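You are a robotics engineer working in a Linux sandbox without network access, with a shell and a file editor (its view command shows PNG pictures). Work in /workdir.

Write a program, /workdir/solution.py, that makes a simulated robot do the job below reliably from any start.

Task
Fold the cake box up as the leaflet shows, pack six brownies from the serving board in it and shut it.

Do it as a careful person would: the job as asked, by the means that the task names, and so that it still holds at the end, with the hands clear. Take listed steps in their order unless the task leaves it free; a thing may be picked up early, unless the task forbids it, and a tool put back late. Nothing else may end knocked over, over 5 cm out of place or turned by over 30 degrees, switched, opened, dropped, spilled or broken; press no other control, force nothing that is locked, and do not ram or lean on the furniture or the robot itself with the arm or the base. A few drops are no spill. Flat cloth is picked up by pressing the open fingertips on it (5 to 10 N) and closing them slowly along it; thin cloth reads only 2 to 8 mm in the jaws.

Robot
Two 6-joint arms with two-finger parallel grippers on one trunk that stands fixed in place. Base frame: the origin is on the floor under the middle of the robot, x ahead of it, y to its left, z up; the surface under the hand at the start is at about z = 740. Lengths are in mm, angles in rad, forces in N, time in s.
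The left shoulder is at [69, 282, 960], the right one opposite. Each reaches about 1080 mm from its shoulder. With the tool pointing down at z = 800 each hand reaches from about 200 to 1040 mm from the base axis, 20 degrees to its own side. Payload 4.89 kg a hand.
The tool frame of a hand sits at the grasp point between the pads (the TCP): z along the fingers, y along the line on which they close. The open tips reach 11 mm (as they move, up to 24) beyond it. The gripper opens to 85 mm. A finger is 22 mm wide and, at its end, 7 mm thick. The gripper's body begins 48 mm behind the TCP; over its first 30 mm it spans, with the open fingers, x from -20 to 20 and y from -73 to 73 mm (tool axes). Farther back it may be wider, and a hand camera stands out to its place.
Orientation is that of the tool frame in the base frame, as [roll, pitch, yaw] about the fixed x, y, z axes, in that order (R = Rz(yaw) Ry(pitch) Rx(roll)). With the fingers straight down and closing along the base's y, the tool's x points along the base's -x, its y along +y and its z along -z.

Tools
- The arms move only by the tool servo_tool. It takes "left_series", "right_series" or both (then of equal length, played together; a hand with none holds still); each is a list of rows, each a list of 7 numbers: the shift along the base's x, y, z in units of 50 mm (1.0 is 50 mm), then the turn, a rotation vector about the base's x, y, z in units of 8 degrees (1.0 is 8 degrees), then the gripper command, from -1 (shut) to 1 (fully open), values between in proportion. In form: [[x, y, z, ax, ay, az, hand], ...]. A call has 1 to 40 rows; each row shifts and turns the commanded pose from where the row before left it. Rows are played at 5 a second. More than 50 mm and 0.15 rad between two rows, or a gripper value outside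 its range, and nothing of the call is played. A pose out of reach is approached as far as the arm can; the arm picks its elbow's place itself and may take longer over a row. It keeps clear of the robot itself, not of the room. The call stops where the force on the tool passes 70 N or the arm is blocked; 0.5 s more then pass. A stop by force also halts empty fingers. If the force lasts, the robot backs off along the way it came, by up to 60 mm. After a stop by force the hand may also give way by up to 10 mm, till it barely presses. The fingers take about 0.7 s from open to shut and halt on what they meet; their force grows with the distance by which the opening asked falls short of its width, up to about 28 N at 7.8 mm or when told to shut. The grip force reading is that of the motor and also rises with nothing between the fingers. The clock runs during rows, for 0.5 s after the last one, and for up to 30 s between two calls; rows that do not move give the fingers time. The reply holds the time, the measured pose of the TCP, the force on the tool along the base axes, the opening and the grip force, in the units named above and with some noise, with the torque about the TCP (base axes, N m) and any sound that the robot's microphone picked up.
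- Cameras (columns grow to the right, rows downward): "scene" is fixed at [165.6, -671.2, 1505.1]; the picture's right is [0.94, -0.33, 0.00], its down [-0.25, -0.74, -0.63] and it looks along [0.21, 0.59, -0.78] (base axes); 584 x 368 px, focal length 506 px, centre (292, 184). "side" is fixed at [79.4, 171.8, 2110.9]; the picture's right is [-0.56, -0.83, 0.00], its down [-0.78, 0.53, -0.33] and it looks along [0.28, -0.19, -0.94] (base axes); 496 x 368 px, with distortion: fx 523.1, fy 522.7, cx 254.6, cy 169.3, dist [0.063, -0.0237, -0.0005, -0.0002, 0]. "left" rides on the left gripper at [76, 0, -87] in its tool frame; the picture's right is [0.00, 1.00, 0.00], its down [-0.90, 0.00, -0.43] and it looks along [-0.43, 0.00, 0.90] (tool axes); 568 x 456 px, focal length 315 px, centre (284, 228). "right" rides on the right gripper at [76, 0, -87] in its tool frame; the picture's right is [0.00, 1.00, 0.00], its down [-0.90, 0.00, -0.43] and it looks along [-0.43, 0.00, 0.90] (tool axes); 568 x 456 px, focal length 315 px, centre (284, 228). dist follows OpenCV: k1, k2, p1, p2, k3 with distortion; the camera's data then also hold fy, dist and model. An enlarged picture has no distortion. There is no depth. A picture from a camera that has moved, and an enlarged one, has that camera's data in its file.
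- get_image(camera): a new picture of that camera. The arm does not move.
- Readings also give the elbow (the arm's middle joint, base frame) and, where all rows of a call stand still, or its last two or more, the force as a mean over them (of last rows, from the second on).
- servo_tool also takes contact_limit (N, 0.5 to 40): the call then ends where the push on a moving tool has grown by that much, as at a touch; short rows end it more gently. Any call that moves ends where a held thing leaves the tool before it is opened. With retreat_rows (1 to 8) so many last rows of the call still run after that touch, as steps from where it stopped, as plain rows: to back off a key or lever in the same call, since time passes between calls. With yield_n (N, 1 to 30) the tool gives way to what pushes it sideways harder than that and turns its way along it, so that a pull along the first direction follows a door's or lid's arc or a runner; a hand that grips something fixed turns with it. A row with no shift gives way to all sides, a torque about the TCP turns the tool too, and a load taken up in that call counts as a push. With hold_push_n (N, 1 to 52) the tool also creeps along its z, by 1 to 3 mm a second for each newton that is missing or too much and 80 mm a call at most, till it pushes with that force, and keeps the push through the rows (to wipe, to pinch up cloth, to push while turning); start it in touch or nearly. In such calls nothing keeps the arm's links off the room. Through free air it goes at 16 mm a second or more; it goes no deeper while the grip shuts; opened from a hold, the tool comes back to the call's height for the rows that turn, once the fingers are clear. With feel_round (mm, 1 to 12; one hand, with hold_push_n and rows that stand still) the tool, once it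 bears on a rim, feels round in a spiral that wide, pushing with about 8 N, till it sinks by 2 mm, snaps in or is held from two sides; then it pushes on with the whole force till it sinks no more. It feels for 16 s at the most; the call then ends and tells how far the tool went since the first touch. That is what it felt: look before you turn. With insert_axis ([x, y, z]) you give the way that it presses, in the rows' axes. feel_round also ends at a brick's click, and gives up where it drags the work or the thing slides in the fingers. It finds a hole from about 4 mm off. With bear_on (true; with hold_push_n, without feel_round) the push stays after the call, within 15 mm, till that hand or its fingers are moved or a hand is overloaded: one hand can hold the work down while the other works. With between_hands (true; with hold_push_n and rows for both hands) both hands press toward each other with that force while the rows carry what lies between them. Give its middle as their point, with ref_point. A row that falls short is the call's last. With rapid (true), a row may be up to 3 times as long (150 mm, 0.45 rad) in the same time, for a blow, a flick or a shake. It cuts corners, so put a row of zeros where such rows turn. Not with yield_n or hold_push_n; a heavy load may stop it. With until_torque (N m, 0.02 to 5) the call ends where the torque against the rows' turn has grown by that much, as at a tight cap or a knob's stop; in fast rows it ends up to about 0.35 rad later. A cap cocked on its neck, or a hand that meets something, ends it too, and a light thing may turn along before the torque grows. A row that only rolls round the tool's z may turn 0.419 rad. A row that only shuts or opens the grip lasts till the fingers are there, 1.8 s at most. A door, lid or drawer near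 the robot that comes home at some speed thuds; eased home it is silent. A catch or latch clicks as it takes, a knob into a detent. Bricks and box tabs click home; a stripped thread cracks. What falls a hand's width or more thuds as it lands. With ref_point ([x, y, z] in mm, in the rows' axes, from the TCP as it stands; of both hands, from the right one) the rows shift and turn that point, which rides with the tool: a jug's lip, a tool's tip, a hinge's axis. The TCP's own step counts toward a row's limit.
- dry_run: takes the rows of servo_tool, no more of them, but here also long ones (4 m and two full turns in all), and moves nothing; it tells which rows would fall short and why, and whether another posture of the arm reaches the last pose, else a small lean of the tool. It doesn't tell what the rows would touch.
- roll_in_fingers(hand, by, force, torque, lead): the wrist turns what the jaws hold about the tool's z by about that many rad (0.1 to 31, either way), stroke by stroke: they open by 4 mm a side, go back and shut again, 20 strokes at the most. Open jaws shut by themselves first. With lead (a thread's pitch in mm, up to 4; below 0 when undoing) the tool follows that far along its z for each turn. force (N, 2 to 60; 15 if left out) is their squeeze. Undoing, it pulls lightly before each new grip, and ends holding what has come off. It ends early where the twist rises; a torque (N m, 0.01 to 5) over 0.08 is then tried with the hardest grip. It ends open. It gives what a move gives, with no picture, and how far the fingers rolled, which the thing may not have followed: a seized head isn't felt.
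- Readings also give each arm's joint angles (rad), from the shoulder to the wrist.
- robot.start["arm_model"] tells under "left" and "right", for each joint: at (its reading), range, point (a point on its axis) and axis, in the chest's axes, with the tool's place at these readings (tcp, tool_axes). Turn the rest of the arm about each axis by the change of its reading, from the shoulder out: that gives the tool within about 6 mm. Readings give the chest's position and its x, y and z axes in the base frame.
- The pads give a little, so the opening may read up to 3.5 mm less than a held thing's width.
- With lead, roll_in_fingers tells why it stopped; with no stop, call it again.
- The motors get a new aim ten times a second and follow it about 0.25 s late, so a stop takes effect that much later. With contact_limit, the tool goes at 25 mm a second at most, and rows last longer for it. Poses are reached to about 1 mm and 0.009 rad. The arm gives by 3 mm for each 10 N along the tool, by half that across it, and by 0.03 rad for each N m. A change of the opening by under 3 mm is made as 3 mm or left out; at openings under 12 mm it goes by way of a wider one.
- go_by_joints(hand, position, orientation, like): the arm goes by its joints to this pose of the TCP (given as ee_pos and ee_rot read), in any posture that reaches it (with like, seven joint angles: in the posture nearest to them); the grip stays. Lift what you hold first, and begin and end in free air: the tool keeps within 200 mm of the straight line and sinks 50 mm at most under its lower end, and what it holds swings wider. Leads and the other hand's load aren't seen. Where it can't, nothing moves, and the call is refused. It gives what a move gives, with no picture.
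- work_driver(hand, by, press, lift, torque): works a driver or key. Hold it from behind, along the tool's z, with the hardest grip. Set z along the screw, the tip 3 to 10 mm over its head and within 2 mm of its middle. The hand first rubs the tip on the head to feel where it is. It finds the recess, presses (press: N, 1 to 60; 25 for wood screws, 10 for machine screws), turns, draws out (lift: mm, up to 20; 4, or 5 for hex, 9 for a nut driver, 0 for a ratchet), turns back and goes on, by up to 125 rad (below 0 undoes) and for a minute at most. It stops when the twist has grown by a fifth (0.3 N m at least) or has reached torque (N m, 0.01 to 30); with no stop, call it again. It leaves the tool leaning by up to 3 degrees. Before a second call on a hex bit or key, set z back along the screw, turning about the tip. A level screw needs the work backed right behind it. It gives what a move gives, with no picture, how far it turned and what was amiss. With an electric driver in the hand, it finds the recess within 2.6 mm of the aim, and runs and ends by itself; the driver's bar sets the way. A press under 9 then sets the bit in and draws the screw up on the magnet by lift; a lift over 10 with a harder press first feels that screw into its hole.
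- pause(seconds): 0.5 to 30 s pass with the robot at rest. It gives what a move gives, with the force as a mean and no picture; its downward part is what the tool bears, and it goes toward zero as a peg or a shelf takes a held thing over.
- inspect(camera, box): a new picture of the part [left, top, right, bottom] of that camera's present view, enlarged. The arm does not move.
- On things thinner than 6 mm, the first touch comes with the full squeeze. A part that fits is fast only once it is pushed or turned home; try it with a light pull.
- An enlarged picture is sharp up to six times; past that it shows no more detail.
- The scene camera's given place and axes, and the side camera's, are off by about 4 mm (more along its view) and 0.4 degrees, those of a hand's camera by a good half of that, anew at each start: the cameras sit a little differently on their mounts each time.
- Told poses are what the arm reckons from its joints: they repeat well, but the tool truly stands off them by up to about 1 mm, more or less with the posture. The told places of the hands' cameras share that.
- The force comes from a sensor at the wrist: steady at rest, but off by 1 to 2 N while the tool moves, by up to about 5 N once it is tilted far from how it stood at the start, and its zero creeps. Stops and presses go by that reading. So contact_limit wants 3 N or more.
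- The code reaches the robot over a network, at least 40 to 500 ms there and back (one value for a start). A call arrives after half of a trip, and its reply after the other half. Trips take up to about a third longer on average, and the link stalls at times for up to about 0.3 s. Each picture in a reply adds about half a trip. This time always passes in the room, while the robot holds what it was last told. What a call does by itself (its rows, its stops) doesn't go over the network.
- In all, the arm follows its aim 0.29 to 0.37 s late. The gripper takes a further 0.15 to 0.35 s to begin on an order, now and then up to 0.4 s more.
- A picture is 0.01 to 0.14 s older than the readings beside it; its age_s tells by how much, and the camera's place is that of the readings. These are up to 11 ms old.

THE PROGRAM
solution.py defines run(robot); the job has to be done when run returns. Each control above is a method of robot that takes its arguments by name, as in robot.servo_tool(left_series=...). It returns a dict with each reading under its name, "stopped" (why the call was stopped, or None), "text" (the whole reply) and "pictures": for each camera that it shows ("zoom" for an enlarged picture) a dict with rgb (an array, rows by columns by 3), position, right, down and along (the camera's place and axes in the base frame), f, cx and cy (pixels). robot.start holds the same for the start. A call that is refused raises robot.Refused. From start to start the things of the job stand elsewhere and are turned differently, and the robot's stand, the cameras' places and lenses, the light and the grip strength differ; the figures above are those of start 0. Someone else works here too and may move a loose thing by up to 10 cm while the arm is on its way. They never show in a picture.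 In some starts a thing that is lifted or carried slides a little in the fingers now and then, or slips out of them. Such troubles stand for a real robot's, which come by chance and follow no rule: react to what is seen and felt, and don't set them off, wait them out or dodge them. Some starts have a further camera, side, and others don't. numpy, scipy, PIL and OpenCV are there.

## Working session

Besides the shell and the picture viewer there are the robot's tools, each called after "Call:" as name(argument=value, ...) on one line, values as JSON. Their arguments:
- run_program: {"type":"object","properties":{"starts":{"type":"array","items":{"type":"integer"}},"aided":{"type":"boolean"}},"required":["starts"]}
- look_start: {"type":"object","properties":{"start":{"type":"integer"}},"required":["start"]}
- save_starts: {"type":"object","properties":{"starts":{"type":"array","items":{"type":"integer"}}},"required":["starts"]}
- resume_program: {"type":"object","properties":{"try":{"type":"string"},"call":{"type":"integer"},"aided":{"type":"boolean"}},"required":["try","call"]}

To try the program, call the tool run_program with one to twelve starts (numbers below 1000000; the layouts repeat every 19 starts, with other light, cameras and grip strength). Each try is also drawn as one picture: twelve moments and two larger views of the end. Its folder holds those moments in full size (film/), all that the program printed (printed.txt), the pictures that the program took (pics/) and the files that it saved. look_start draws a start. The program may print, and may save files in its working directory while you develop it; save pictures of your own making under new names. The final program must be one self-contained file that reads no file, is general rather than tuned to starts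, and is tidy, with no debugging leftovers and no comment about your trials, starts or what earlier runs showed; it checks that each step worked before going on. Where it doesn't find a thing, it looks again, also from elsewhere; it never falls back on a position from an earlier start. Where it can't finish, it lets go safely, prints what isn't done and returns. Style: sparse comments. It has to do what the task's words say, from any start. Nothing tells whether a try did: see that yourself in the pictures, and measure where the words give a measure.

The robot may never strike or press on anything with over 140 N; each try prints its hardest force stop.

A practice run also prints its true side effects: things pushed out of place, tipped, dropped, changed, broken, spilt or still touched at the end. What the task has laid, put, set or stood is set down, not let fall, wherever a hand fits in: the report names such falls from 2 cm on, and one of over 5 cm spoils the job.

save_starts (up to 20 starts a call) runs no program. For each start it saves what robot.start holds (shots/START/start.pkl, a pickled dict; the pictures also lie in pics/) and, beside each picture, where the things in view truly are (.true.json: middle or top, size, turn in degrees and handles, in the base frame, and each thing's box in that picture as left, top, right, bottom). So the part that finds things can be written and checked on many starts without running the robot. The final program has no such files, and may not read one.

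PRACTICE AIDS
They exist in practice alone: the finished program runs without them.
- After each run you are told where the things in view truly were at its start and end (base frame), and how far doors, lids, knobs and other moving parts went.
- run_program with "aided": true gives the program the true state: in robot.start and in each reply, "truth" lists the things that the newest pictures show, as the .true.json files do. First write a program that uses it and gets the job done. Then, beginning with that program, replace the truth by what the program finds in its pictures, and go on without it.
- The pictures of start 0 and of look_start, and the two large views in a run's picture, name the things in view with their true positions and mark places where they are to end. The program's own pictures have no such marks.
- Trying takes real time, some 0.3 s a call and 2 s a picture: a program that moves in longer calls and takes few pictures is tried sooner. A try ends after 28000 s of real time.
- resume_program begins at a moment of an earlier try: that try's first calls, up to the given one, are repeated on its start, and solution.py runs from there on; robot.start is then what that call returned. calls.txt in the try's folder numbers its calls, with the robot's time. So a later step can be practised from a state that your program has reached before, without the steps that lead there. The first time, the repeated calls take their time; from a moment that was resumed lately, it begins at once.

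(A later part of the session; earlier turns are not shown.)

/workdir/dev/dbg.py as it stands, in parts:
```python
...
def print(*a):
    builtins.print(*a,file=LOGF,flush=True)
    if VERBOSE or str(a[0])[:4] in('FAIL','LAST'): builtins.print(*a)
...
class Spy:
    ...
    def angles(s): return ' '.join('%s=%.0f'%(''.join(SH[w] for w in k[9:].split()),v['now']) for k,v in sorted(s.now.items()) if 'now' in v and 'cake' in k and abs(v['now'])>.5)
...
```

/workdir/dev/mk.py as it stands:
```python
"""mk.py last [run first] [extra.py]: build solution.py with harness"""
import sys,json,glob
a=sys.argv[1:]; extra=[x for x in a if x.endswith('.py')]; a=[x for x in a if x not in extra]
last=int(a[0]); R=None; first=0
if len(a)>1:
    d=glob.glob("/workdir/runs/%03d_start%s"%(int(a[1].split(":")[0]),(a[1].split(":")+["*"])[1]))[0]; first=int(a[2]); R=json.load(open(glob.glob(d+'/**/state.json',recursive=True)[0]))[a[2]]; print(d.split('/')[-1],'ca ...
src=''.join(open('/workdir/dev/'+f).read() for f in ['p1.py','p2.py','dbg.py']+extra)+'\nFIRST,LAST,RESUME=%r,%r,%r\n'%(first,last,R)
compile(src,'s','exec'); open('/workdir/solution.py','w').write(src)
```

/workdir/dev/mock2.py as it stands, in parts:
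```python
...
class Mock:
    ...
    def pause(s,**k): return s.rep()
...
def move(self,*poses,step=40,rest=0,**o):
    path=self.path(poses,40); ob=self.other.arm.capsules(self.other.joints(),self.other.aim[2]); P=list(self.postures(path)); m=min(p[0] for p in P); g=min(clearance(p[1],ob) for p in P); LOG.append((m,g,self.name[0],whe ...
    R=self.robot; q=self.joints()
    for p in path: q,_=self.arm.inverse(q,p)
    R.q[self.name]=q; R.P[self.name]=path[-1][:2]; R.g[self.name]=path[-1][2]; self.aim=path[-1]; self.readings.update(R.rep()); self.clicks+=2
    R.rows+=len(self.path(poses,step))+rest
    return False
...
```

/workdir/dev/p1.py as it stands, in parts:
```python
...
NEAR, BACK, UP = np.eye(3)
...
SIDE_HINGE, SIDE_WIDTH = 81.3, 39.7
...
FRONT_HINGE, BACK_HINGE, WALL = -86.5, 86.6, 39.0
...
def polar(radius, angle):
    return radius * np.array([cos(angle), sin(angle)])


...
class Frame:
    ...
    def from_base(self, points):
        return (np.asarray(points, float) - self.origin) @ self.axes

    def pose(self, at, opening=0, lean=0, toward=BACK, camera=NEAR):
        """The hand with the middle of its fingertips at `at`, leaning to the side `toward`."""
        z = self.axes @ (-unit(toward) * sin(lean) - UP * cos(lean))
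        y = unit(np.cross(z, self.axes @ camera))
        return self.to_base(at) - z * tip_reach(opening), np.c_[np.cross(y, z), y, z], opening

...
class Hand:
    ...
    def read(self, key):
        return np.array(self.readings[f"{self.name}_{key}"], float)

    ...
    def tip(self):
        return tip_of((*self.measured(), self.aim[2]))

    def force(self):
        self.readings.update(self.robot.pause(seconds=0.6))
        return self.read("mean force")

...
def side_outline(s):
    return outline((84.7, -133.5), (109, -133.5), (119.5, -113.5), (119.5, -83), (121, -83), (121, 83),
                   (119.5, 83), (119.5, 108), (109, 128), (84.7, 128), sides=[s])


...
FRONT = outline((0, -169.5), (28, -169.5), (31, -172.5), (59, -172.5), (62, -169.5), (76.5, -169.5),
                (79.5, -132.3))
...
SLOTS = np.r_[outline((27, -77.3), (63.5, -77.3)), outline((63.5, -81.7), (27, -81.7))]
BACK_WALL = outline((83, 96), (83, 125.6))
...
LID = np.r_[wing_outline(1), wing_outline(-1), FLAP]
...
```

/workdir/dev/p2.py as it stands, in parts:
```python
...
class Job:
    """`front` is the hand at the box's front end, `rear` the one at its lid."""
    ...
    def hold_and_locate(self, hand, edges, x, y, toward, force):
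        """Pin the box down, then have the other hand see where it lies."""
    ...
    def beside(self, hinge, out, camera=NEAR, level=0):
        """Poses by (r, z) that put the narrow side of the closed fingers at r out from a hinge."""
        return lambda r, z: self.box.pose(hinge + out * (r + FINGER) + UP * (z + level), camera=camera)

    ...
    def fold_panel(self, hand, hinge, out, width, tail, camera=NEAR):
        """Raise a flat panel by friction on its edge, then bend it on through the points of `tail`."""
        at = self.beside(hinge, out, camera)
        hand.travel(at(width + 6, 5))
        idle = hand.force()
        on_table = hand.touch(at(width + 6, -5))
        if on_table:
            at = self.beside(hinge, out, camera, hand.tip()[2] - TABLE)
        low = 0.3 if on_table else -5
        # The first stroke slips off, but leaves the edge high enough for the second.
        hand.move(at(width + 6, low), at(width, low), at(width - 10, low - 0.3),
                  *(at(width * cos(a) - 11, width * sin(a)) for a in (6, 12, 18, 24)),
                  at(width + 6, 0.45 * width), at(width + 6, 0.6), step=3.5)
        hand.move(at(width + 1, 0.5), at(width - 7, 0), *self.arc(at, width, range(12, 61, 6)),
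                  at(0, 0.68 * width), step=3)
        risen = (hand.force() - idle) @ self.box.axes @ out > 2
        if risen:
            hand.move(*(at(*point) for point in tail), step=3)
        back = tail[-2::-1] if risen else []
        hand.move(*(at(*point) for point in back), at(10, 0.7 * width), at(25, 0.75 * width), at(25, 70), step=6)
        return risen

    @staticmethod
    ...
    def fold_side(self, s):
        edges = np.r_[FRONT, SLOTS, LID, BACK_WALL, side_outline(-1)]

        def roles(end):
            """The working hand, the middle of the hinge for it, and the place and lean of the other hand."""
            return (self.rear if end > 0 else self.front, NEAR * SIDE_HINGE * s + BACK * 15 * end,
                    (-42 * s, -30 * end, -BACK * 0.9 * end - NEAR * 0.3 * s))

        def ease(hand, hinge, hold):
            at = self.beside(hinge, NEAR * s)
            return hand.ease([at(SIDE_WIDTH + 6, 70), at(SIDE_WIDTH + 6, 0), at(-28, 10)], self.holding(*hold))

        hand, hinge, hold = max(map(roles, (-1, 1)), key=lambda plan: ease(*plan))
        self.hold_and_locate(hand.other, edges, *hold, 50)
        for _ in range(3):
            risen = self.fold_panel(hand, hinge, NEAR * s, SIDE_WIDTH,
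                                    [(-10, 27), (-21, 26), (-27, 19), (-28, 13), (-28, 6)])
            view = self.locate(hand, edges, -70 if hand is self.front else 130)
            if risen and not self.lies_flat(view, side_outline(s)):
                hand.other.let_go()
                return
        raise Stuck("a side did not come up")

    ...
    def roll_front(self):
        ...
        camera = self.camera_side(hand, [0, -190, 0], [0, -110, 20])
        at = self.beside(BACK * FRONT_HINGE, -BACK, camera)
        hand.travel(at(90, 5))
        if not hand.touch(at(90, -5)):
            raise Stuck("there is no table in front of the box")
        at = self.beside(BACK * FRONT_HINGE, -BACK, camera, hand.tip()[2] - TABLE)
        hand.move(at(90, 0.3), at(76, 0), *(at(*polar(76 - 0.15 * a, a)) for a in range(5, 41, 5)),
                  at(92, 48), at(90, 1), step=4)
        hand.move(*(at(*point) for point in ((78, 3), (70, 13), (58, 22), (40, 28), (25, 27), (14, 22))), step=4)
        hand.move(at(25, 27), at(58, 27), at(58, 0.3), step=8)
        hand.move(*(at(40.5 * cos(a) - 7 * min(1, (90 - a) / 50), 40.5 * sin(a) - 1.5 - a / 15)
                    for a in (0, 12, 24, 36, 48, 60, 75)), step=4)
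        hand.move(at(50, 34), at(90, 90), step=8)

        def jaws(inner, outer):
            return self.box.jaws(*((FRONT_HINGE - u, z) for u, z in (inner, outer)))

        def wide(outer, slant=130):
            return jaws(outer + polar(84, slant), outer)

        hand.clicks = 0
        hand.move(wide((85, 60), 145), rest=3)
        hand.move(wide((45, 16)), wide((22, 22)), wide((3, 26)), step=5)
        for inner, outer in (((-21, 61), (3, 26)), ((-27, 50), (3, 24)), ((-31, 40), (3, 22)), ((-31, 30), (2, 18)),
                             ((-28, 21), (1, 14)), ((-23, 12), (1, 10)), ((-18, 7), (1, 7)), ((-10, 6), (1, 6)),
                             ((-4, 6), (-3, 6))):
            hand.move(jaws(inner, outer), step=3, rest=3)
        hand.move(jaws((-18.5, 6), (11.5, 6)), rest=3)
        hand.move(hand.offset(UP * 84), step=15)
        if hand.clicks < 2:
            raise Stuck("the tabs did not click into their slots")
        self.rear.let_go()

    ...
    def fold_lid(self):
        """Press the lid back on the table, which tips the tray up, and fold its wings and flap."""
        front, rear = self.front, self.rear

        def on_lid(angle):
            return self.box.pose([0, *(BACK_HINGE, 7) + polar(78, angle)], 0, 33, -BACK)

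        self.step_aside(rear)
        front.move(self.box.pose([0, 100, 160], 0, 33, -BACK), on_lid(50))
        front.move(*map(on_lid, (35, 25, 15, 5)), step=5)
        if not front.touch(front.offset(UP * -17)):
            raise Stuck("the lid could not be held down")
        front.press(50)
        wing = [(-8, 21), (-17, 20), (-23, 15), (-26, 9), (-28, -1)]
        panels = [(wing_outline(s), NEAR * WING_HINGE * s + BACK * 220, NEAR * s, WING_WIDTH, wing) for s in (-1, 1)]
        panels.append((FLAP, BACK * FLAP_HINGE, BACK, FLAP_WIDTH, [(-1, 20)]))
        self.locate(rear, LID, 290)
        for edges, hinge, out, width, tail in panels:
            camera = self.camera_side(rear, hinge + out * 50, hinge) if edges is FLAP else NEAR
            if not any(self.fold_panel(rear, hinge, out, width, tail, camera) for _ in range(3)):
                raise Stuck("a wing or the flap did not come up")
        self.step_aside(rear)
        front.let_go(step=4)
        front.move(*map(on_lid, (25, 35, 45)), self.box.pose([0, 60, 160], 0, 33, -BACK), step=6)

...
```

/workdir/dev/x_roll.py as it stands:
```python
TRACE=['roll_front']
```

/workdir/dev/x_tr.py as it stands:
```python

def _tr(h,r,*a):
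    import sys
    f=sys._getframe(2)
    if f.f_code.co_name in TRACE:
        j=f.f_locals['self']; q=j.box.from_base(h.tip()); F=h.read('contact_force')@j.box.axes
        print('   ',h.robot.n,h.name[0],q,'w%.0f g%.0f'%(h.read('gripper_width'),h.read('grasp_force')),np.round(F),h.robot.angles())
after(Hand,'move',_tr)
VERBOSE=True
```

```bash
cd /workdir/dev; cat > x_creep.py <<'E'

VERBOSE=True
def fold_sides(self):
    s=1; hand=self.front
    edges = np.r_[FRONT, SLOTS, LID, BACK_WALL, side_outline(-1)]
    hinge=NEAR*SIDE_HINGE-BACK*15
    self.hold_and_locate(hand.other, edges, -42, 30, BACK*.9-NEAR*.3, 50)
    tail=[(-10, 27), (-21, 26), (-27, 19), (-28, 13), (-28, 6)]
    self.fold_panel(hand, hinge, NEAR, SIDE_WIDTH, tail)
    at=self.beside(hinge,NEAR)
    for wait,z in ((0,6),(0,6),(10,6),(30,6),(60,6),(0,0),(0,-5)):
        hand.move(at(25,27)); t=tail[:-1]+[(-28,z)]
        hand.move(*(at(*p) for p in t),step=3)
        F=hand.force(); a=self.robot.angles()
        for k in range(wait//10): self.robot.pause(seconds=10)
        print(wait,z,self.box.from_base(hand.tip()),F@self.box.axes,hand.force()@self.box.axes,a)
        hand.move(*(at(*p) for p in t[::-1]),at(25,27),step=6,rest=3); a=self.robot.angles()
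        self.robot.pause(seconds=10); hand.move(hand.aim); print('    ->',a,'|',self.robot.angles())
Job.fold_sides=fold_sides
E
python mk.py 1 48:8 1 x_creep.py
```

```text
048_start8 call 16
```

Call:
resume_program(try="048_start8", call=16, aided=true)

```text
start 8: the program ran to its end; ended at 364 s after 75 calls; force stops 0; side effects: brownie box is still touched; picture: runs/050_start8/film.png
truly, at the start (base frame, mm): cake box middle [618.0, 30.0, 741.0], turned 125.0 degrees; brownie middle [895.0, 16.0, 759.0], turned -133.0 degrees; cake box inside top [616.0, 29.0, 743.0], turned 125.0 degrees; brownie middle [845.0, -36.0, 759.0], turned -140.0 degrees; brownie middle [739.0, -134.0, 759.0], turned -131.0 degrees; brownie middle [639.0, -238.0, 759.0], turned -134.0 degrees; brownie middle [795.0, -88.0, 759.0], turned -135.0 degrees; brownie middle [689.0, -186.0, 759.0], turned -138.0 degrees; cake box right front ear middle [649.0, 174.0, 741.0], turned to 0.0 degrees (shut 90.0, open 0.0); cake box right side middle [560.0, 113.0, 741.0], turned to 0.0 degrees (shut 90.0, open 0.0); cake box front wall middle [705.0, 90.0, 741.0], turned to -0.0 degrees (shut 90.0, open 0.0); cake box wall top middle [724.0, 103.0, 741.0], turned to 0.0 degrees (shut 90.0, open 0.0); cake box inner wall middle [742.0, 116.0, 741.0], turned to 0.0 degrees (shut 90.0, open 0.0); cake box left lid wing middle [497.0, -165.0, 741.0], turned to 0.0 degrees (shut 90.0, open 0.0); cake box right back ear middle [473.0, 53.0, 741.0], turned to 0.0 degrees (shut 90.0, open 0.0); cake box left front ear middle [763.0, 8.0, 741.0], turned to 0.0 degrees (shut 90.0, open 0.0)
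truly, at the end (base frame, mm): cake box middle [622.0, 30.0, 741.0], turned 123.0 degrees; brownie middle [895.0, 16.0, 759.0], turned -133.0 degrees; cake box inside top [621.0, 29.0, 743.0], turned 123.0 degrees; brownie middle [845.0, -36.0, 759.0], turned -140.0 degrees; brownie middle [739.0, -134.0, 759.0], turned -131.0 degrees; brownie middle [639.0, -238.0, 759.0], turned -134.0 degrees; brownie middle [795.0, -88.0, 759.0], turned -135.0 degrees; brownie middle [689.0, -186.0, 759.0], turned -138.0 degrees; cake box right side middle [578.0, 96.0, 761.0], turned to 97.0 degrees (shut 90.0, open 0.0); cake box left side middle [678.0, -54.0, 742.0], turned to 0.5 degrees (shut 90.0, open 0.0); cake box back wall middle [533.0, -29.0, 742.0], turned to 0.5 degrees (shut 90.0, open 0.0); cake box left back ear middle [590.0, -112.0, 742.0], turned to 1.4 degrees (shut 90.0, open 0.0); cake box right front ear middle [653.0, 166.0, 763.0], turned to -45.2 degrees (shut 90.0, open 0.0); cake box right back ear middle [487.0, 55.0, 762.0], turned to -45.3 degrees (shut 90.0, open 0.0); cake box front wall middle [711.0, 89.0, 742.0], turned to 0.0 degrees (shut 90.0, open 0.0); cake box left front ear middle [767.0, 5.0, 742.0], turned to -0.0 degrees (shut 90.0, open 0.0)
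truly, parts that move: cake box right front ear turns from 90 (shut) to 0 (open) degrees: 0 at the start, -78.9 to 0 on the way, -45.2 at the end; cake box right side turns from 90 (shut) to 0 (open) degrees: 0 at the start, 0 to 162 on the way, 97 at the end; cake box front wall turns from 90 (shut) to 0 (open) degrees: -0 at the start, -0 to -0 on the way, 0 at the end; cake box wall top turns from 90 (shut) to 0 (open) degrees: 0 at the start, 0 to 0 on the way, -0 at the end; cake box inner wall turns from 90 (shut) to 0 (open) degrees: 0 at the start, 0 to 0 on the way, 0 at the end; cake box left lid wing turns from 90 (shut) to 0 (open) degrees: 0 at the start, 0 to 0 on the way, 0 at the end; cake box right back ear turns from 90 (shut) to 0 (open) degrees: 0 at the start, -78.9 to 0.6 on the way, -45.3 at the end; cake box left front ear turns from 90 (shut) to 0 (open) degrees: 0 at the start, 0 to 0 on the way, -0 at the end
  loc 24 l [-0.8  0.5] 0.2 f51 Lbe=1
  panel 32 True Lbe=1 Rbe=-26 Rfe=-26 Rs=80
0 6 [ 61.3 -14.9  12.8] [ 0.6  2.  15.5] [ 0.6  1.9 15.4] Lbe=1 Rbe=-74 Rfe=-74 Rs=159
    -> Lbe=1 Rbe=-39 Rfe=-39 Rs=92 | Lbe=1 Rbe=-39 Rfe=-39 Rs=92
0 6 [ 60.2 -15.9  13.2] [-0.2  2.3 16. ] [-0.2  2.2 16. ] Lbe=1 Rbe=-75 Rfe=-75 Rs=160
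    -> Lbe=1 Rbe=-42 Rfe=-42 Rs=94 | Lbe=1 Rbe=-42 Rfe=-42 Rs=94
10 6 [ 60.4 -16.5  13.2] [ 0.6  2.2 15.5] [ 2.3  1.9 16.3] Lbe=1 Rbe=-76 Rfe=-76 Rs=160
    -> Lbe=1 Rbe=-44 Rfe=-44 Rs=96 | Lbe=1 Rbe=-44 Rfe=-44 Rs=96
30 6 [ 59.6 -17.4  13.3] [ 1.5  2.4 16.3] [ 1.6  1.4 16.2] Lbe=1 Rbe=-77 Rfe=-77 Rs=160
    -> Lbe=1 Rbe=-44 Rfe=-44 Rs=96 | Lbe=1 Rbe=-44 Rfe=-44 Rs=96
60 6 [ 58.9 -18.1  13.6] [ 0.9  2.1 16. ] [ 1.4  1.  15.8] Lbe=1 Rbe=-77 Rfe=-77 Rs=160
    -> Lbe=1 Rbe=-44 Rfe=-44 Rs=96 | Lbe=1 Rbe=-44 Rfe=-44 Rs=96
0 0 [ 58.1 -19.   12.9] [ 5.9  4.7 29.8] [ 5.8  4.7 29.8] Lbe=1 Rbe=-79 Rfe=-79 Rs=162
    -> Lbe=1 Rbe=-45 Rfe=-45 Rs=97 | Lbe=1 Rbe=-45 Rfe=-45 Rs=97
0 -5 [ 57.5 -19.8  12.4] [ 9.   5.8 39.7] [ 8.9  5.7 39.7] Lbe=1 Rbe=-79 Rfe=-79 Rs=162
    -> Lbe=1 Rbe=-45 Rfe=-45 Rs=97 | Lbe=1 Rbe=-45 Rfe=-45 Rs=97
LAST 1 the sides call 91 t364 Lbe=1 Rbe=-45 Rfe=-45 Rs=97
```

```bash
cd /workdir/dev; cat > x_creep.py <<'E'

VERBOSE=True
def fold_panel(self, hand, hinge, out, width, tail, camera=NEAR):
    r=_fp(self,hand,hinge,out,width,tail,camera)
    at=self.beside(hinge,out)
    for z in (17,14,11,8):
        hand.move(at(25,27)); t=tail[:3]+[(-28,z)]
        hand.move(*(at(*p) for p in t),step=3,rest=2)
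        print(z,self.box.from_base(hand.tip()),hand.read('contact_force')@self.box.axes,self.robot.angles())
        hand.move(*(at(*p) for p in t[::-1]),at(25,27),step=6,rest=3); print('    ->',self.robot.angles())
    hand.move(at(25,70))
    return r
_fp=Job.fold_panel; Job.fold_panel=fold_panel
E
python mk.py 1 48:8 1 x_creep.py
```

```text
048_start8 call 16
```

Call:
resume_program(try="048_start8", call=16, aided=true)

```text
start 8: the program ran to its end; ended at 253 s after 74 calls; force stops 0; side effects: none; picture: runs/051_start8/film.png
truly, at the start (base frame, mm): cake box middle [618.0, 30.0, 741.0], turned 125.0 degrees; brownie middle [895.0, 16.0, 759.0], turned -133.0 degrees; cake box inside top [616.0, 29.0, 743.0], turned 125.0 degrees; brownie middle [845.0, -36.0, 759.0], turned -140.0 degrees; brownie middle [739.0, -134.0, 759.0], turned -131.0 degrees; brownie middle [639.0, -238.0, 759.0], turned -134.0 degrees; brownie middle [795.0, -88.0, 759.0], turned -135.0 degrees; brownie middle [689.0, -186.0, 759.0], turned -138.0 degrees; cake box right front ear middle [649.0, 174.0, 741.0], turned to 0.0 degrees (shut 90.0, open 0.0); cake box right side middle [560.0, 113.0, 741.0], turned to 0.0 degrees (shut 90.0, open 0.0); cake box front wall middle [705.0, 90.0, 741.0], turned to -0.0 degrees (shut 90.0, open 0.0); cake box wall top middle [724.0, 103.0, 741.0], turned to 0.0 degrees (shut 90.0, open 0.0); cake box inner wall middle [742.0, 116.0, 741.0], turned to 0.0 degrees (shut 90.0, open 0.0); cake box left lid wing middle [497.0, -165.0, 741.0], turned to 0.0 degrees (shut 90.0, open 0.0); cake box right back ear middle [473.0, 53.0, 741.0], turned to 0.0 degrees (shut 90.0, open 0.0); cake box left front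 ear middle [763.0, 8.0, 741.0], turned to 0.0 degrees (shut 90.0, open 0.0)
truly, at the end (base frame, mm): cake box middle [679.0, 75.0, 741.0], turned 136.0 degrees; brownie middle [895.0, 16.0, 759.0], turned -133.0 degrees; cake box inside top [678.0, 74.0, 743.0], turned 136.0 degrees; brownie middle [845.0, -36.0, 759.0], turned -140.0 degrees; brownie middle [739.0, -134.0, 759.0], turned -131.0 degrees; brownie middle [639.0, -238.0, 759.0], turned -134.0 degrees; brownie middle [795.0, -88.0, 759.0], turned -135.0 degrees; brownie middle [689.0, -186.0, 759.0], turned -138.0 degrees; cake box right side middle [621.0, 132.0, 761.0], turned to 89.8 degrees (shut 90.0, open 0.0); cake box right back ear middle [541.0, 69.0, 761.0], turned to -33.9 degrees (shut 90.0, open 0.0); cake box back wall middle [605.0, -1.0, 742.0], turned to 0.0 degrees (shut 90.0, open 0.0); cake box left side middle [737.0, 18.0, 761.0], turned to 89.0 degrees (shut 90.0, open 0.0); cake box left back ear middle [674.0, -63.0, 761.0], turned to -31.6 degrees (shut 90.0, open 0.0); cake box right front ear middle [683.0, 216.0, 761.0], turned to -33.9 degrees (shut 90.0, open 0.0); cake box front wall middle [753.0, 151.0, 742.0], turned to 0.1 degrees (shut 90.0, open 0.0); cake box lid middle [534.0, -73.0, 742.0], turned to -0.0 degrees (shut 90.0, open 0.0)
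truly, parts that move: cake box right front ear turns from 90 (shut) to 0 (open) degrees: 0 at the start, -71.1 to 0 on the way, -33.9 at the end; cake box right side turns from 90 (shut) to 0 (open) degrees: 0 at the start, 0 to 158.5 on the way, 89.8 at the end; cake box front wall turns from 90 (shut) to 0 (open) degrees: -0 at the start, -0 to 0.1 on the way, 0.1 at the end; cake box wall top turns from 90 (shut) to 0 (open) degrees: 0 at the start, 0 to 0 on the way, -0 at the end; cake box inner wall turns from 90 (shut) to 0 (open) degrees: 0 at the start, 0 to 0 on the way, -0 at the end; cake box left lid wing turns from 90 (shut) to 0 (open) degrees: 0 at the start, 0 to 0 on the way, 0 at the end; cake box right back ear turns from 90 (shut) to 0 (open) degrees: 0 at the start, -71.1 to 0.6 on the way, -33.9 at the end; cake box left front ear turns from 90 (shut) to 0 (open) degrees: 0 at the start, -53 to 0.1 on the way, -31.6 at the end
  loc 24 l [-0.6  0.4] 0.2 f49 Lbe=1
  panel 32 True Lbe=1 Rbe=-26 Rfe=-26 Rs=80
17 [ 64.6 -14.7  18.8] [6.5 2.  5.4] Lbe=1 Rbe=-34 Rfe=-34 Rs=147
    -> Lbe=1 Rbe=-26 Rfe=-26 Rs=82
14 [ 63.  -15.6  17.9] [3.6 2.1 9.4] Lbe=1 Rbe=-44 Rfe=-44 Rs=150
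    -> Lbe=1 Rbe=-26 Rfe=-26 Rs=84
11 [ 61.5 -16.5  15.8] [ 2.   1.8 11.2] Lbe=1 Rbe=-57 Rfe=-57 Rs=154
    -> Lbe=1 Rbe=-28 Rfe=-28 Rs=88
8 [ 60.  -17.2  14. ] [ 0.1  3.3 13.5] Lbe=1 Rbe=-71 Rfe=-71 Rs=158
    -> Lbe=1 Rbe=-34 Rfe=-34 Rs=91
  loc 47 l [-0.4  0.7] -0.2 f48 Lbe=1 Rbe=-34 Rs=91
  loc 51 l [-0.7  0.6] 0.0 f99 Lbe=1 Rbe=-34 Rfe=-34 Rs=91
  loc 59 l [-0.4  0.5] 0.0 f101 Lbe=1 Rbe=-34 Rfe=-34 Rs=90
  loc 66 l [-0.1  0.7] 0.1 f83 Lbe=1 Rbe=-34 Rfe=-34 Rs=90
  panel 74 True Lbe=-10 Lfe=-10 Ls=78 Rbe=-34 Rfe=-34 Rs=90
17 [-66.1 -15.1  20.9] [-6.   0.9  7.9] Lbe=-21 Lfe=-21 Ls=143 Rbe=-34 Rs=90
    -> Lbe=-10 Lfe=-10 Ls=81 Rbe=-34 Rfe=-34 Rs=90
14 [-65.2 -15.   20.2] [-4.7  1.8 11.7] Lbe=-26 Lfe=-26 Ls=146 Rbe=-34 Rs=90
    -> Lbe=-11 Lfe=-11 Ls=83 Rbe=-34 Rfe=-34 Rs=90
11 [-63.9 -15.   19.2] [-2.1  2.4 16.7] Lbe=-32 Lfe=-32 Ls=148 Rbe=-34 Rs=90
    -> Lbe=-15 Lfe=-15 Ls=86 Rbe=-34 Rfe=-34 Rs=90
8 [-62.7 -15.2  16.3] [-0.1  1.8 17.1] Lbe=-53 Lfe=-53 Ls=154 Rbe=-34 Rs=90
    -> Lbe=-32 Lfe=-32 Ls=89 Rbe=-34 Rfe=-34 Rs=90
  loc 89 l [-0.1  1.2] 0.5 f57 Lbe=-32 Ls=89 Rbe=-34 Rfe=-34 Rs=90
LAST 1 the sides call 90 t253 Lbe=-32 Ls=89 Rbe=-34 Rfe=-34 Rs=90
```

```bash
cd /workdir/dev; python - <<'E'
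s=open('p2.py').read()
s=s.replace("def fold_panel(self, hand, hinge, out, width, tail, camera=NEAR):","def fold_panel(self, hand, hinge, out, width, tail, times=1, camera=NEAR):")
s=s.replace("""        if risen:
            hand.move(*(at(*point) for point in tail), step=3)
        back = tail[-2::-1] if risen else []
        hand.move(*(at(*point) for point in back), at(10, 0.7 * width), at(25, 0.75 * width), at(25, 70), step=6)
        return risen
""","""        for _ in range(times if risen else 0):
            hand.move(*(at(*point) for point in tail), step=4, rest=2)
            hand.move(*(at(*point) for point in tail[::-1]), at(14, 0.7 * width), step=8)
        hand.move(at(25, 0.75 * width), at(25, 70), step=10)
        return risen
""")
s=s.replace("[(-10, 27), (-21, 26), (-27, 19), (-28, 13), (-28, 6)])","[(-10, 27), (-21, 26), (-27, 19), (-28, 10)], 4)")
s=s.replace("width, tail, camera) for _ in range(3))","width, tail, 1, camera) for _ in range(3))")
s=s.replace("""((-28, 21), (1, 14)), ((-23, 12), (1, 10)), ((-18, 7), (1, 7)), ((-10, 6), (1, 6)),
                             ((-4, 6), (-3, 6))):""","""((-29, 21), (1, 14)), ((-26, 12), (1, 10)), ((-18, 11), (1, 10)), ((-11, 12), (1, 11)),
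                             ((-4, 13), (-3, 13))):""")
s=s.replace("hand.move(jaws((-18.5, 6), (11.5, 6)), rest=3)","hand.move(jaws((-18.5, 13), (11.5, 13)), rest=3)")
open('p2.py','w').write(s)
E
sed -i '/VERBOSE=True/d' x_tr.py; echo "VERBOSE=True" > x_v.py; python mk.py 3 x_tr.py x_roll.py
```

```text
(no output)
```

Call:
run_program(starts=[0,1,8], aided=true)

```text
start 0: the program ran to its end; ended at 386 s after 140 calls; force stops 0; side effects: brownie box is still touched; picture: runs/052_start0/film.png
truly, at the start (base frame, mm): cake box middle [374.0, -56.0, 742.0], turned 175.0 degrees; brownie middle [551.0, 113.0, 759.0], turned -96.0 degrees; cake box inside top [373.0, -57.0, 743.0], turned 175.0 degrees; brownie middle [552.0, 40.0, 759.0], turned -91.0 degrees; brownie middle [551.0, 185.0, 759.0], turned -89.0 degrees; brownie middle [545.0, -175.0, 759.0], turned -90.0 degrees; brownie middle [544.0, -31.0, 759.0], turned -87.0 degrees; brownie middle [544.0, -103.0, 759.0], turned -94.0 degrees; fir tree middle [649.0, 438.0, 790.0], turned -90.0 degrees; fence panel middle [605.0, 438.0, 766.0], turned -90.0 degrees; snowman head middle [553.0, 413.0, 767.0], turned -90.0 degrees; snowman body middle [553.0, 463.0, 766.0], turned -90.0 degrees; fir tree middle [649.0, 532.0, 790.0], turned -90.0 degrees; candy stick middle [553.0, 511.0, 776.0], turned -90.0 degrees; leaflet middle [737.0, -6.0, 873.0], turned -89.0 degrees; slotted rack middle [565.0, 485.0, 750.0], turned -90.0 degrees
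truly, at the end (base frame, mm): cake box middle [354.0, 61.0, 741.0], turned -180.0 degrees; brownie middle [551.0, 113.0, 759.0], turned -96.0 degrees; cake box inside top [354.0, 59.0, 743.0], turned -180.0 degrees; brownie middle [552.0, 40.0, 759.0], turned -91.0 degrees; brownie middle [551.0, 185.0, 759.0], turned -89.0 degrees; brownie middle [545.0, -175.0, 759.0], turned -90.0 degrees; brownie middle [544.0, -31.0, 759.0], turned -87.0 degrees; brownie middle [544.0, -103.0, 759.0], turned -94.0 degrees; cake box back wall middle [355.0, -45.0, 742.0], turned to 0.6 degrees (shut 90.0, open 0.0); cake box left back ear middle [415.0, -25.0, 761.0], turned to 82.1 degrees (shut 90.0, open 0.0); cake box right back ear middle [294.0, -25.0, 762.0], turned to 81.9 degrees (shut 90.0, open 0.0); cake box inner wall middle [354.0, 152.0, 786.0], turned to 34.9 degrees (shut 90.0, open 0.0); cake box wall top middle [354.0, 171.0, 775.0], turned to 68.3 degrees (shut 90.0, open 0.0); cake box front wall middle [354.0, 160.0, 757.0], turned to 50.8 degrees (shut 90.0, open 0.0); cake box left side middle [437.0, 61.0, 761.0], turned to 88.1 degrees (shut 90.0, open 0.0); cake box right side middle [272.0, 61.0, 761.0], turned to 87.0 degrees (shut 90.0, open 0.0)
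truly, parts that move: cake box left back ear turns from 90 (shut) to 0 (open) degrees: 0 at the start, -47.7 to 158.8 on the way, 82.1 at the end; cake box left lid wing turns from 90 (shut) to 0 (open) degrees: 0 at the start, 0 to 0.1 on the way, 0.1 at the end; cake box left side turns from 90 (shut) to 0 (open) degrees: -0 at the start, -0 to 151.7 on the way, 88.1 at the end; cake box inner wall turns from 90 (shut) to 0 (open) degrees: 0 at the start, -1.3 to 65.9 on the way, 34.9 at the end; cake box lid flap turns from 90 (shut) to 0 (open) degrees: -0 at the start, -0 to -0 on the way, -0 at the end; cake box lid turns from 90 (shut) to 0 (open) degrees: 0.1 at the start, -0.4 to 0.2 on the way, -0.4 at the end; cake box back wall turns from 90 (shut) to 0 (open) degrees: -0.1 at the start, -0.3 to 0.6 on the way, 0.6 at the end; cake box right back ear turns from 90 (shut) to 0 (open) degrees: 0 at the start, -40.9 to 158.1 on the way, 81.9 at the end
FAIL Stuck('the tabs did not click into their slots') call 140 bw=1 fw=51 inw=35 Lbe=82 Ls=88 Rbe=82 Rs=87 wtop=68 [('roll_front', 772)]

start 1: the program ran to its end; ended at 390 s after 132 calls; force stops 0; side effects: none; picture: runs/052_start1/film.png
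truly, at the start (base frame, mm): cake box middle [567.0, 21.0, 742.0], turned -50.0 degrees; brownie middle [810.0, 8.0, 759.0], turned -135.0 degrees; cake box inside top [569.0, 22.0, 743.0], turned -50.0 degrees; brownie middle [623.0, -212.0, 759.0], turned -129.0 degrees; brownie middle [854.0, 64.0, 759.0], turned -128.0 degrees; brownie middle [713.0, -99.0, 759.0], turned -126.0 degrees; brownie middle [765.0, -49.0, 759.0], turned -130.0 degrees; brownie middle [668.0, -156.0, 759.0], turned -133.0 degrees; cake box left back ear middle [584.0, 166.0, 742.0], turned to 0.0 degrees (shut 90.0, open 0.0); cake box left side middle [503.0, 99.0, 742.0], turned to -0.0 degrees (shut 90.0, open 0.0); cake box right front ear middle [549.0, -125.0, 742.0], turned to -0.0 degrees (shut 90.0, open 0.0); leaflet middle [820.0, -332.0, 873.0], turned -131.0 degrees; cake box back wall middle [649.0, 89.0, 742.0], turned to -0.1 degrees (shut 90.0, open 0.0); cake box left lid wing middle [670.0, 225.0, 741.0], turned to 0.0 degrees (shut 90.0, open 0.0); cake box left front ear middle [420.0, 30.0, 742.0], turned to -0.0 degrees (shut 90.0, open 0.0); cake box lid middle [727.0, 153.0, 741.0], turned to 0.1 degrees (shut 90.0, open 0.0)
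truly, at the end (base frame, mm): cake box middle [593.0, 53.0, 741.0], turned -42.0 degrees; brownie middle [810.0, 8.0, 759.0], turned -135.0 degrees; cake box inside top [594.0, 54.0, 743.0], turned -42.0 degrees; brownie middle [623.0, -212.0, 759.0], turned -129.0 degrees; brownie middle [854.0, 64.0, 759.0], turned -128.0 degrees; brownie middle [713.0, -99.0, 759.0], turned -126.0 degrees; brownie middle [765.0, -49.0, 759.0], turned -130.0 degrees; brownie middle [668.0, -156.0, 759.0], turned -133.0 degrees; cake box back wall middle [664.0, 132.0, 742.0], turned to 0.1 degrees (shut 90.0, open 0.0); cake box right back ear middle [694.0, 77.0, 760.0], turned to 83.5 degrees (shut 90.0, open 0.0); cake box left back ear middle [607.0, 157.0, 761.0], turned to 80.5 degrees (shut 90.0, open 0.0); cake box wall top middle [537.0, -10.0, 781.0], turned to 81.1 degrees (shut 90.0, open 0.0); cake box inner wall middle [540.0, -7.0, 762.0], turned to 97.7 degrees (shut 90.0, open 0.0); cake box front wall middle [535.0, -12.0, 761.0], turned to 89.3 degrees (shut 90.0, open 0.0); cake box right side middle [653.0, -2.0, 761.0], turned to 90.9 degrees (shut 90.0, open 0.0); cake box left side middle [532.0, 107.0, 761.0], turned to 90.4 degrees (shut 90.0, open 0.0)
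truly, parts that move: cake box left back ear turns from 90 (shut) to 0 (open) degrees: 0 at the start, -28.7 to 156.1 on the way, 80.5 at the end; cake box left side turns from 90 (shut) to 0 (open) degrees: -0 at the start, -0 to 146.8 on the way, 90.4 at the end; cake box right front ear turns from 90 (shut) to 0 (open) degrees: -0 at the start, -60.3 to 158.4 on the way, 89.5 at the end; cake box back wall turns from 90 (shut) to 0 (open) degrees: -0.1 at the start, -0.2 to 0.5 on the way, 0.1 at the end; cake box left lid wing turns from 90 (shut) to 0 (open) degrees: 0 at the start, 0 to 0 on the way, 0 at the end; cake box left front ear turns from 90 (shut) to 0 (open) degrees: -0 at the start, -28.7 to 155.9 on the way, 89.5 at the end; cake box lid turns from 90 (shut) to 0 (open) degrees: 0.1 at the start, -0.4 to 0.1 on the way, -0.3 at the end; cake box inner wall turns from 90 (shut) to 0 (open) degrees: 0 at the start, -1.5 to 109.3 on the way, 97.7 at the end
LAST 3 the front wall call 132 t390 fw=89 inw=98 Lbe=80 Ls=90 Rbe=84 Rs=91 wtop=81

start 8: the program ran to its end; ended at 378 s after 131 calls; force stops 0; side effects: brownie box is still touched; picture: runs/052_start8/film.png
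truly, at the start (base frame, mm): cake box middle [618.0, 30.0, 741.0], turned 125.0 degrees; brownie middle [895.0, 16.0, 759.0], turned -133.0 degrees; cake box inside top [616.0, 29.0, 743.0], turned 125.0 degrees; brownie middle [845.0, -36.0, 759.0], turned -140.0 degrees; brownie middle [739.0, -134.0, 759.0], turned -131.0 degrees; brownie middle [639.0, -238.0, 759.0], turned -134.0 degrees; brownie middle [795.0, -88.0, 759.0], turned -135.0 degrees; brownie middle [689.0, -186.0, 759.0], turned -138.0 degrees; cake box right front ear middle [649.0, 174.0, 741.0], turned to 0.0 degrees (shut 90.0, open 0.0); cake box right side middle [560.0, 113.0, 741.0], turned to 0.0 degrees (shut 90.0, open 0.0); cake box front wall middle [705.0, 90.0, 741.0], turned to -0.0 degrees (shut 90.0, open 0.0); cake box wall top middle [724.0, 103.0, 741.0], turned to 0.0 degrees (shut 90.0, open 0.0); cake box inner wall middle [742.0, 116.0, 741.0], turned to 0.0 degrees (shut 90.0, open 0.0); cake box left lid wing middle [497.0, -165.0, 741.0], turned to 0.0 degrees (shut 90.0, open 0.0); cake box right back ear middle [473.0, 53.0, 741.0], turned to 0.0 degrees (shut 90.0, open 0.0); cake box left front ear middle [763.0, 8.0, 741.0], turned to 0.0 degrees (shut 90.0, open 0.0)
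truly, at the end (base frame, mm): cake box middle [682.0, 78.0, 741.0], turned 135.0 degrees; brownie middle [895.0, 16.0, 759.0], turned -133.0 degrees; cake box inside top [681.0, 77.0, 743.0], turned 135.0 degrees; brownie middle [845.0, -36.0, 759.0], turned -140.0 degrees; brownie middle [739.0, -134.0, 759.0], turned -131.0 degrees; brownie middle [639.0, -238.0, 759.0], turned -134.0 degrees; brownie middle [795.0, -88.0, 759.0], turned -135.0 degrees; brownie middle [689.0, -186.0, 759.0], turned -138.0 degrees; cake box back wall middle [607.0, 3.0, 741.0], turned to 0.5 degrees (shut 90.0, open 0.0); cake box right back ear middle [578.0, 59.0, 762.0], turned to 81.7 degrees (shut 90.0, open 0.0); cake box left back ear middle [665.0, -26.0, 762.0], turned to 81.2 degrees (shut 90.0, open 0.0); cake box inner wall middle [746.0, 143.0, 787.0], turned to 33.8 degrees (shut 90.0, open 0.0); cake box wall top middle [759.0, 156.0, 775.0], turned to 67.4 degrees (shut 90.0, open 0.0); cake box front wall middle [751.0, 149.0, 757.0], turned to 50.8 degrees (shut 90.0, open 0.0); cake box right side middle [623.0, 136.0, 761.0], turned to 87.6 degrees (shut 90.0, open 0.0); cake box left side middle [741.0, 20.0, 761.0], turned to 85.1 degrees (shut 90.0, open 0.0)
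truly, parts that move: cake box right front ear turns from 90 (shut) to 0 (open) degrees: 0 at the start, -44.6 to 159.2 on the way, 89.4 at the end; cake box right side turns from 90 (shut) to 0 (open) degrees: 0 at the start, 0 to 151 on the way, 87.6 at the end; cake box front wall turns from 90 (shut) to 0 (open) degrees: -0 at the start, -0 to 88.3 on the way, 50.8 at the end; cake box wall top turns from 90 (shut) to 0 (open) degrees: 0 at the start, 0 to 131.2 on the way, 67.4 at the end; cake box inner wall turns from 90 (shut) to 0 (open) degrees: 0 at the start, -1.4 to 63.1 on the way, 33.8 at the end; cake box left lid wing turns from 90 (shut) to 0 (open) degrees: 0 at the start, 0 to 0 on the way, 0 at the end; cake box right back ear turns from 90 (shut) to 0 (open) degrees: 0 at the start, -44.6 to 158.3 on the way, 81.7 at the end; cake box left front ear turns from 90 (shut) to 0 (open) degrees: 0 at the start, -25.4 to 155.4 on the way, 89.4 at the end
FAIL Stuck('the tabs did not click into their slots') call 131 fw=51 inw=34 Lbe=81 Ls=85 Rbe=82 Rs=88 wtop=67 [('roll_front', 772)]
```

```bash
cd /workdir/runs; for s in 0 1 8; do echo == $s; grep -A30 "DONE 2" 052_start$s/log.txt | tail -n +8 | cut -c1-120; done
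```

```text
== 0
    128 l [  -0.7 -135.5   83. ] w85 g0 [-1. -0. -2.] fw=36 inw=1 Lbe=82 Ls=85 Rbe=82 Rs=86 wtop=68
    129 l [ -0.5 -63.6  57.3] w85 g2 [-1. -5. -2.] fw=76 inw=1 Lbe=82 Lfe=87 Rbe=82 Rfe=87 wtop=68
    130 l [ -0.3 -77.4  42.8] w43 g2 [-1. -4. -2.] fw=81 inw=1 Lbe=82 Lfe=88 Rbe=82 Rfe=88 wtop=62
    131 l [ -0.7 -73.9  36.4] w39 g1 [-0. -1. -1.] fw=84 inw=5 Lbe=82 Lfe=91 Rbe=82 Rfe=91 wtop=78
    132 l [ -1.4 -72.1  30.8] w39 g1 [-2. -0.  1.] fw=84 inw=6 Lbe=82 Lfe=91 Rbe=82 Rfe=91 wtop=93
  STOP 133 stopped in row 6 (left hand): the held thing left the tool; the commanded pose is now the measured one
    133 l [ -0.6 -71.   26.3] w36 g2 [-2.  0.  2.] fw=85 inw=17 Lbe=82 Lfe=91 Rbe=82 Rfe=91 wtop=95
    134 l [ -0.3 -72.1  18.4] w31 g1 [-0. -0.  5.] fw=88 inw=34 Lbe=82 Lfe=89 Rbe=82 Rfe=89 wtop=98
    135 l [ -0.2 -74.   12.1] w27 g2 [-0.  0.  5.] fw=88 inw=49 Lbe=82 Lfe=89 Rbe=82 Rfe=89 wtop=98
    136 l [ -0.2 -76.4  10.5] w22 g6 [1. 7. 2.] bw=1 fw=88 inw=59 Lbe=82 Lfe=89 Rbe=82 Rfe=89 wtop=98
    137 l [ -0.3 -77.9  10.8] w21 g23 [-0. 14. -1.] bw=1 fw=88 inw=64 Lbe=82 Lfe=89 Rbe=82 Rfe=89 wtop=94
    138 l [ -0.1 -78.7  11.5] w21 g23 [-0. 12. -4.] bw=1 fw=88 inw=66 Lbe=82 Lfe=89 Rbe=82 Rfe=89 wtop=93
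    139 l [  0.1 -83.1  12.4] w30 g1 [1. 3. 2.] bw=1 fw=88 inw=59 Lbe=82 Lfe=89 Rbe=82 Rfe=89 wtop=97
    140 l [ -0.1 -83.2  96.3] w30 g0 [ 0.  0. -1.] bw=1 fw=51 inw=35 Lbe=82 Ls=88 Rbe=82 Rs=87 wtop=68
FAIL Stuck('the tabs did not click into their slots') call 140 bw=1 fw=51 inw=35 Lbe=82 Ls=88 Rbe=82 Rs=87 wtop=68 [('ro
== 1
    119 r [   0.3 -138.4   82.9] w84 g0 [-0.  1.  2.] fw=33 inw=1 Lbe=80 Ls=83 Rbe=84 Rs=87 wtop=66
    120 r [ -0.1 -65.2  56.9] w85 g3 [-1. -4.  3.] fw=67 inw=1 Lbe=80 Lfe=85 Rbe=84 Rfe=86 wtop=65
    121 r [  0.1 -78.9  42.5] w43 g1 [-0. -2.  3.] fw=72 inw=1 Lbe=80 Lfe=86 Rbe=84 Rfe=87 wtop=70
    122 r [  0.5 -75.5  36.2] w39 g0 [-2. -0.  4.] fw=77 inw=5 Lbe=80 Lfe=90 Rbe=84 Rfe=88 wtop=83
    123 r [  0.4 -74.2  30.7] w39 g1 [-2. -1.  4.] fw=80 inw=7 Lbe=80 Lfe=93 Rbe=84 Rfe=90 wtop=95
    124 r [  0.4 -73.2  27.2] w36 g2 [-0. -1. 10.] fw=83 inw=22 Lbe=80 Lfe=95 Rbe=84 Rfe=92 wtop=92
    125 r [ -0.1 -73.1  17.3] w31 g1 [1. 2. 5.] fw=88 inw=39 Lbe=80 Lfe=89 Rbe=84 Rfe=89 wtop=98
    126 r [  0.7 -74.5  12.3] w27 g2 [-0.  2.  4.] fw=88 inw=52 Lbe=80 Lfe=89 Rbe=84 Rfe=89 wtop=99
    127 r [  0.4 -74.8  10.9] w22 g10 [ 1. 14.  1.] fw=88 inw=59 Lbe=80 Lfe=90 Rbe=84 Rfe=90 wtop=98
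    128 r [  0.4 -78.3  11.6] w16 g22 [-0. 14. -0.] fw=88 inw=87 Lbe=80 Lfe=89 Rbe=84 Rfe=89 wtop=80
    129 r [  0.2 -81.9  12.4] w9 g22 [-1.  9. -1.] fw=90 inw=109 Lbe=80 Lfe=90 Rbe=84 Rfe=90 wtop=71
   130 heard: click, click
    130 r [  0.5 -84.4  11.9] w30 g0 [0. 0. 0.] fw=89 inw=98 Lbe=80 Lfe=90 Rbe=84 Rfe=90 wtop=81
    131 r [  0.7 -84.5  95.8] w30 g0 [ 0.  0. -1.] fw=89 inw=98 Lbe=80 Ls=90 Rbe=84 Rs=91 wtop=81
LAST 3 the front wall call 132 t390 fw=89 inw=98 Lbe=80 Ls=90 Rbe=84 Rs=91 wtop=81
== 8
    119 l [   0.4 -136.4   82.9] w84 g0 [-1. -1.  1.] fw=36 inw=1 Lbe=81 Ls=82 Rbe=82 Rs=85 wtop=67
    120 l [ -0.8 -64.5  58. ] w85 g2 [-1. -6.  2.] fw=75 inw=1 Lbe=81 Lfe=86 Rbe=82 Rfe=87 wtop=67
    121 l [ -1. -78.  43.] w43 g1 [-3. -3.  2.] fw=80 inw=1 Lbe=81 Lfe=87 Rbe=82 Rfe=88 wtop=63
    122 l [ -1.2 -74.7  36.2] w40 g0 [-3. -2.  4.] fw=82 inw=5 Lbe=81 Lfe=91 Rbe=82 Rfe=90 wtop=78
    123 l [ -0.9 -72.4  30.8] w40 g0 [-1. -2.  3.] fw=83 inw=6 Lbe=81 Lfe=90 Rbe=82 Rfe=90 wtop=94
  STOP 124 stopped in row 6 (left hand): the held thing left the tool; the commanded pose is now the measured one
    124 l [ -1.5 -72.2  27.7] w36 g3 [1. 1. 4.] fw=83 inw=20 Lbe=81 Lfe=89 Rbe=82 Rfe=89 wtop=92
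    125 l [ -0.5 -72.2  17.6] w32 g1 [-2.  1.  4.] fw=87 inw=35 Lbe=81 Lfe=89 Rbe=82 Rfe=89 wtop=97
    126 l [ -0.8 -73.4  11.1] w28 g3 [-1.  1.  3.] fw=88 inw=48 Lbe=81 Lfe=89 Rbe=82 Rfe=89 wtop=98
    127 l [ -0.7 -76.2  10.4] w22 g8 [-3.  4.  2.] fw=88 inw=59 Lbe=81 Lfe=89 Rbe=82 Rfe=89 wtop=98
    128 l [ -0.7 -76.9  10.5] w21 g23 [-1. 10.  1.] fw=88 inw=62 Lbe=81 Lfe=89 Rbe=82 Rfe=89 wtop=96
    129 l [ -0.4 -77.5  11.3] w21 g23 [-1. 11. -0.] fw=88 inw=63 Lbe=81 Lfe=89 Rbe=82 Rfe=89 wtop=95
    130 l [ -0.3 -82.3  12. ] w31 g2 [-2.  3.  1.] fw=88 inw=61 Lbe=81 Lfe=89 Rbe=82 Rfe=89 wtop=96
    131 l [  0.2 -83.6  96.5] w30 g0 [ 0. -0.  0.] fw=51 inw=34 Lbe=81 Ls=85 Rbe=82 Rs=88 wtop=67
FAIL Stuck('the tabs did not click into their slots') call 131 fw=51 inw=34 Lbe=81 Ls=85 Rbe=82 Rs=88 wtop=67 [('roll_fr
```

```bash
cd /workdir/dev; python - <<'E'
s=open('p2.py').read()
a=s.index("        hand.move(*(at(*point) for point in ((78, 3), (70, 13)")
b=s.index("        def jaws(inner, outer):")
s=s[:a]+"""        hand.move(*(at(*point) for point in ((78, 3), (70, 13), (58, 22), (40, 28))), step=4)
        hand.move(at(80, 22), at(90, 70), step=8)

        def pinch(u, z, lean=0, opening=0):
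            return self.box.pose([0, FRONT_HINGE - u, z], opening, lean)

        hand.move(pinch(50, 70, 0, 64), pinch(50, 11, 0, 64), rest=2)
        hand.move(pinch(41, 11), step=1.5, rest=4)
        hand.move(*(pinch(*polar(39, a) + (1, 11)) for a in range(15, 76, 15)), step=5, rest=2)
        hand.move(*(pinch(*polar(39, a) + (1, 11)) for a in range(60, -1, -15)), step=5)
        for _ in range(2):
            hand.move(pinch(50, 4), step=2, rest=2)
            hand.move(pinch(50, -2, 25), step=2, rest=2)
            hand.move(pinch(44, 11), step=3)
        hand.move(pinch(44, 11, 0, 64), rest=3)
        hand.move(pinch(44, 90, 0, 64), step=15)

"""+s[b:]
open('p2.py','w').write(s)
E
python mk.py 3 52:8 3 x_tr.py x_roll.py x_v.py
```

```text
052_start8 call 108
```

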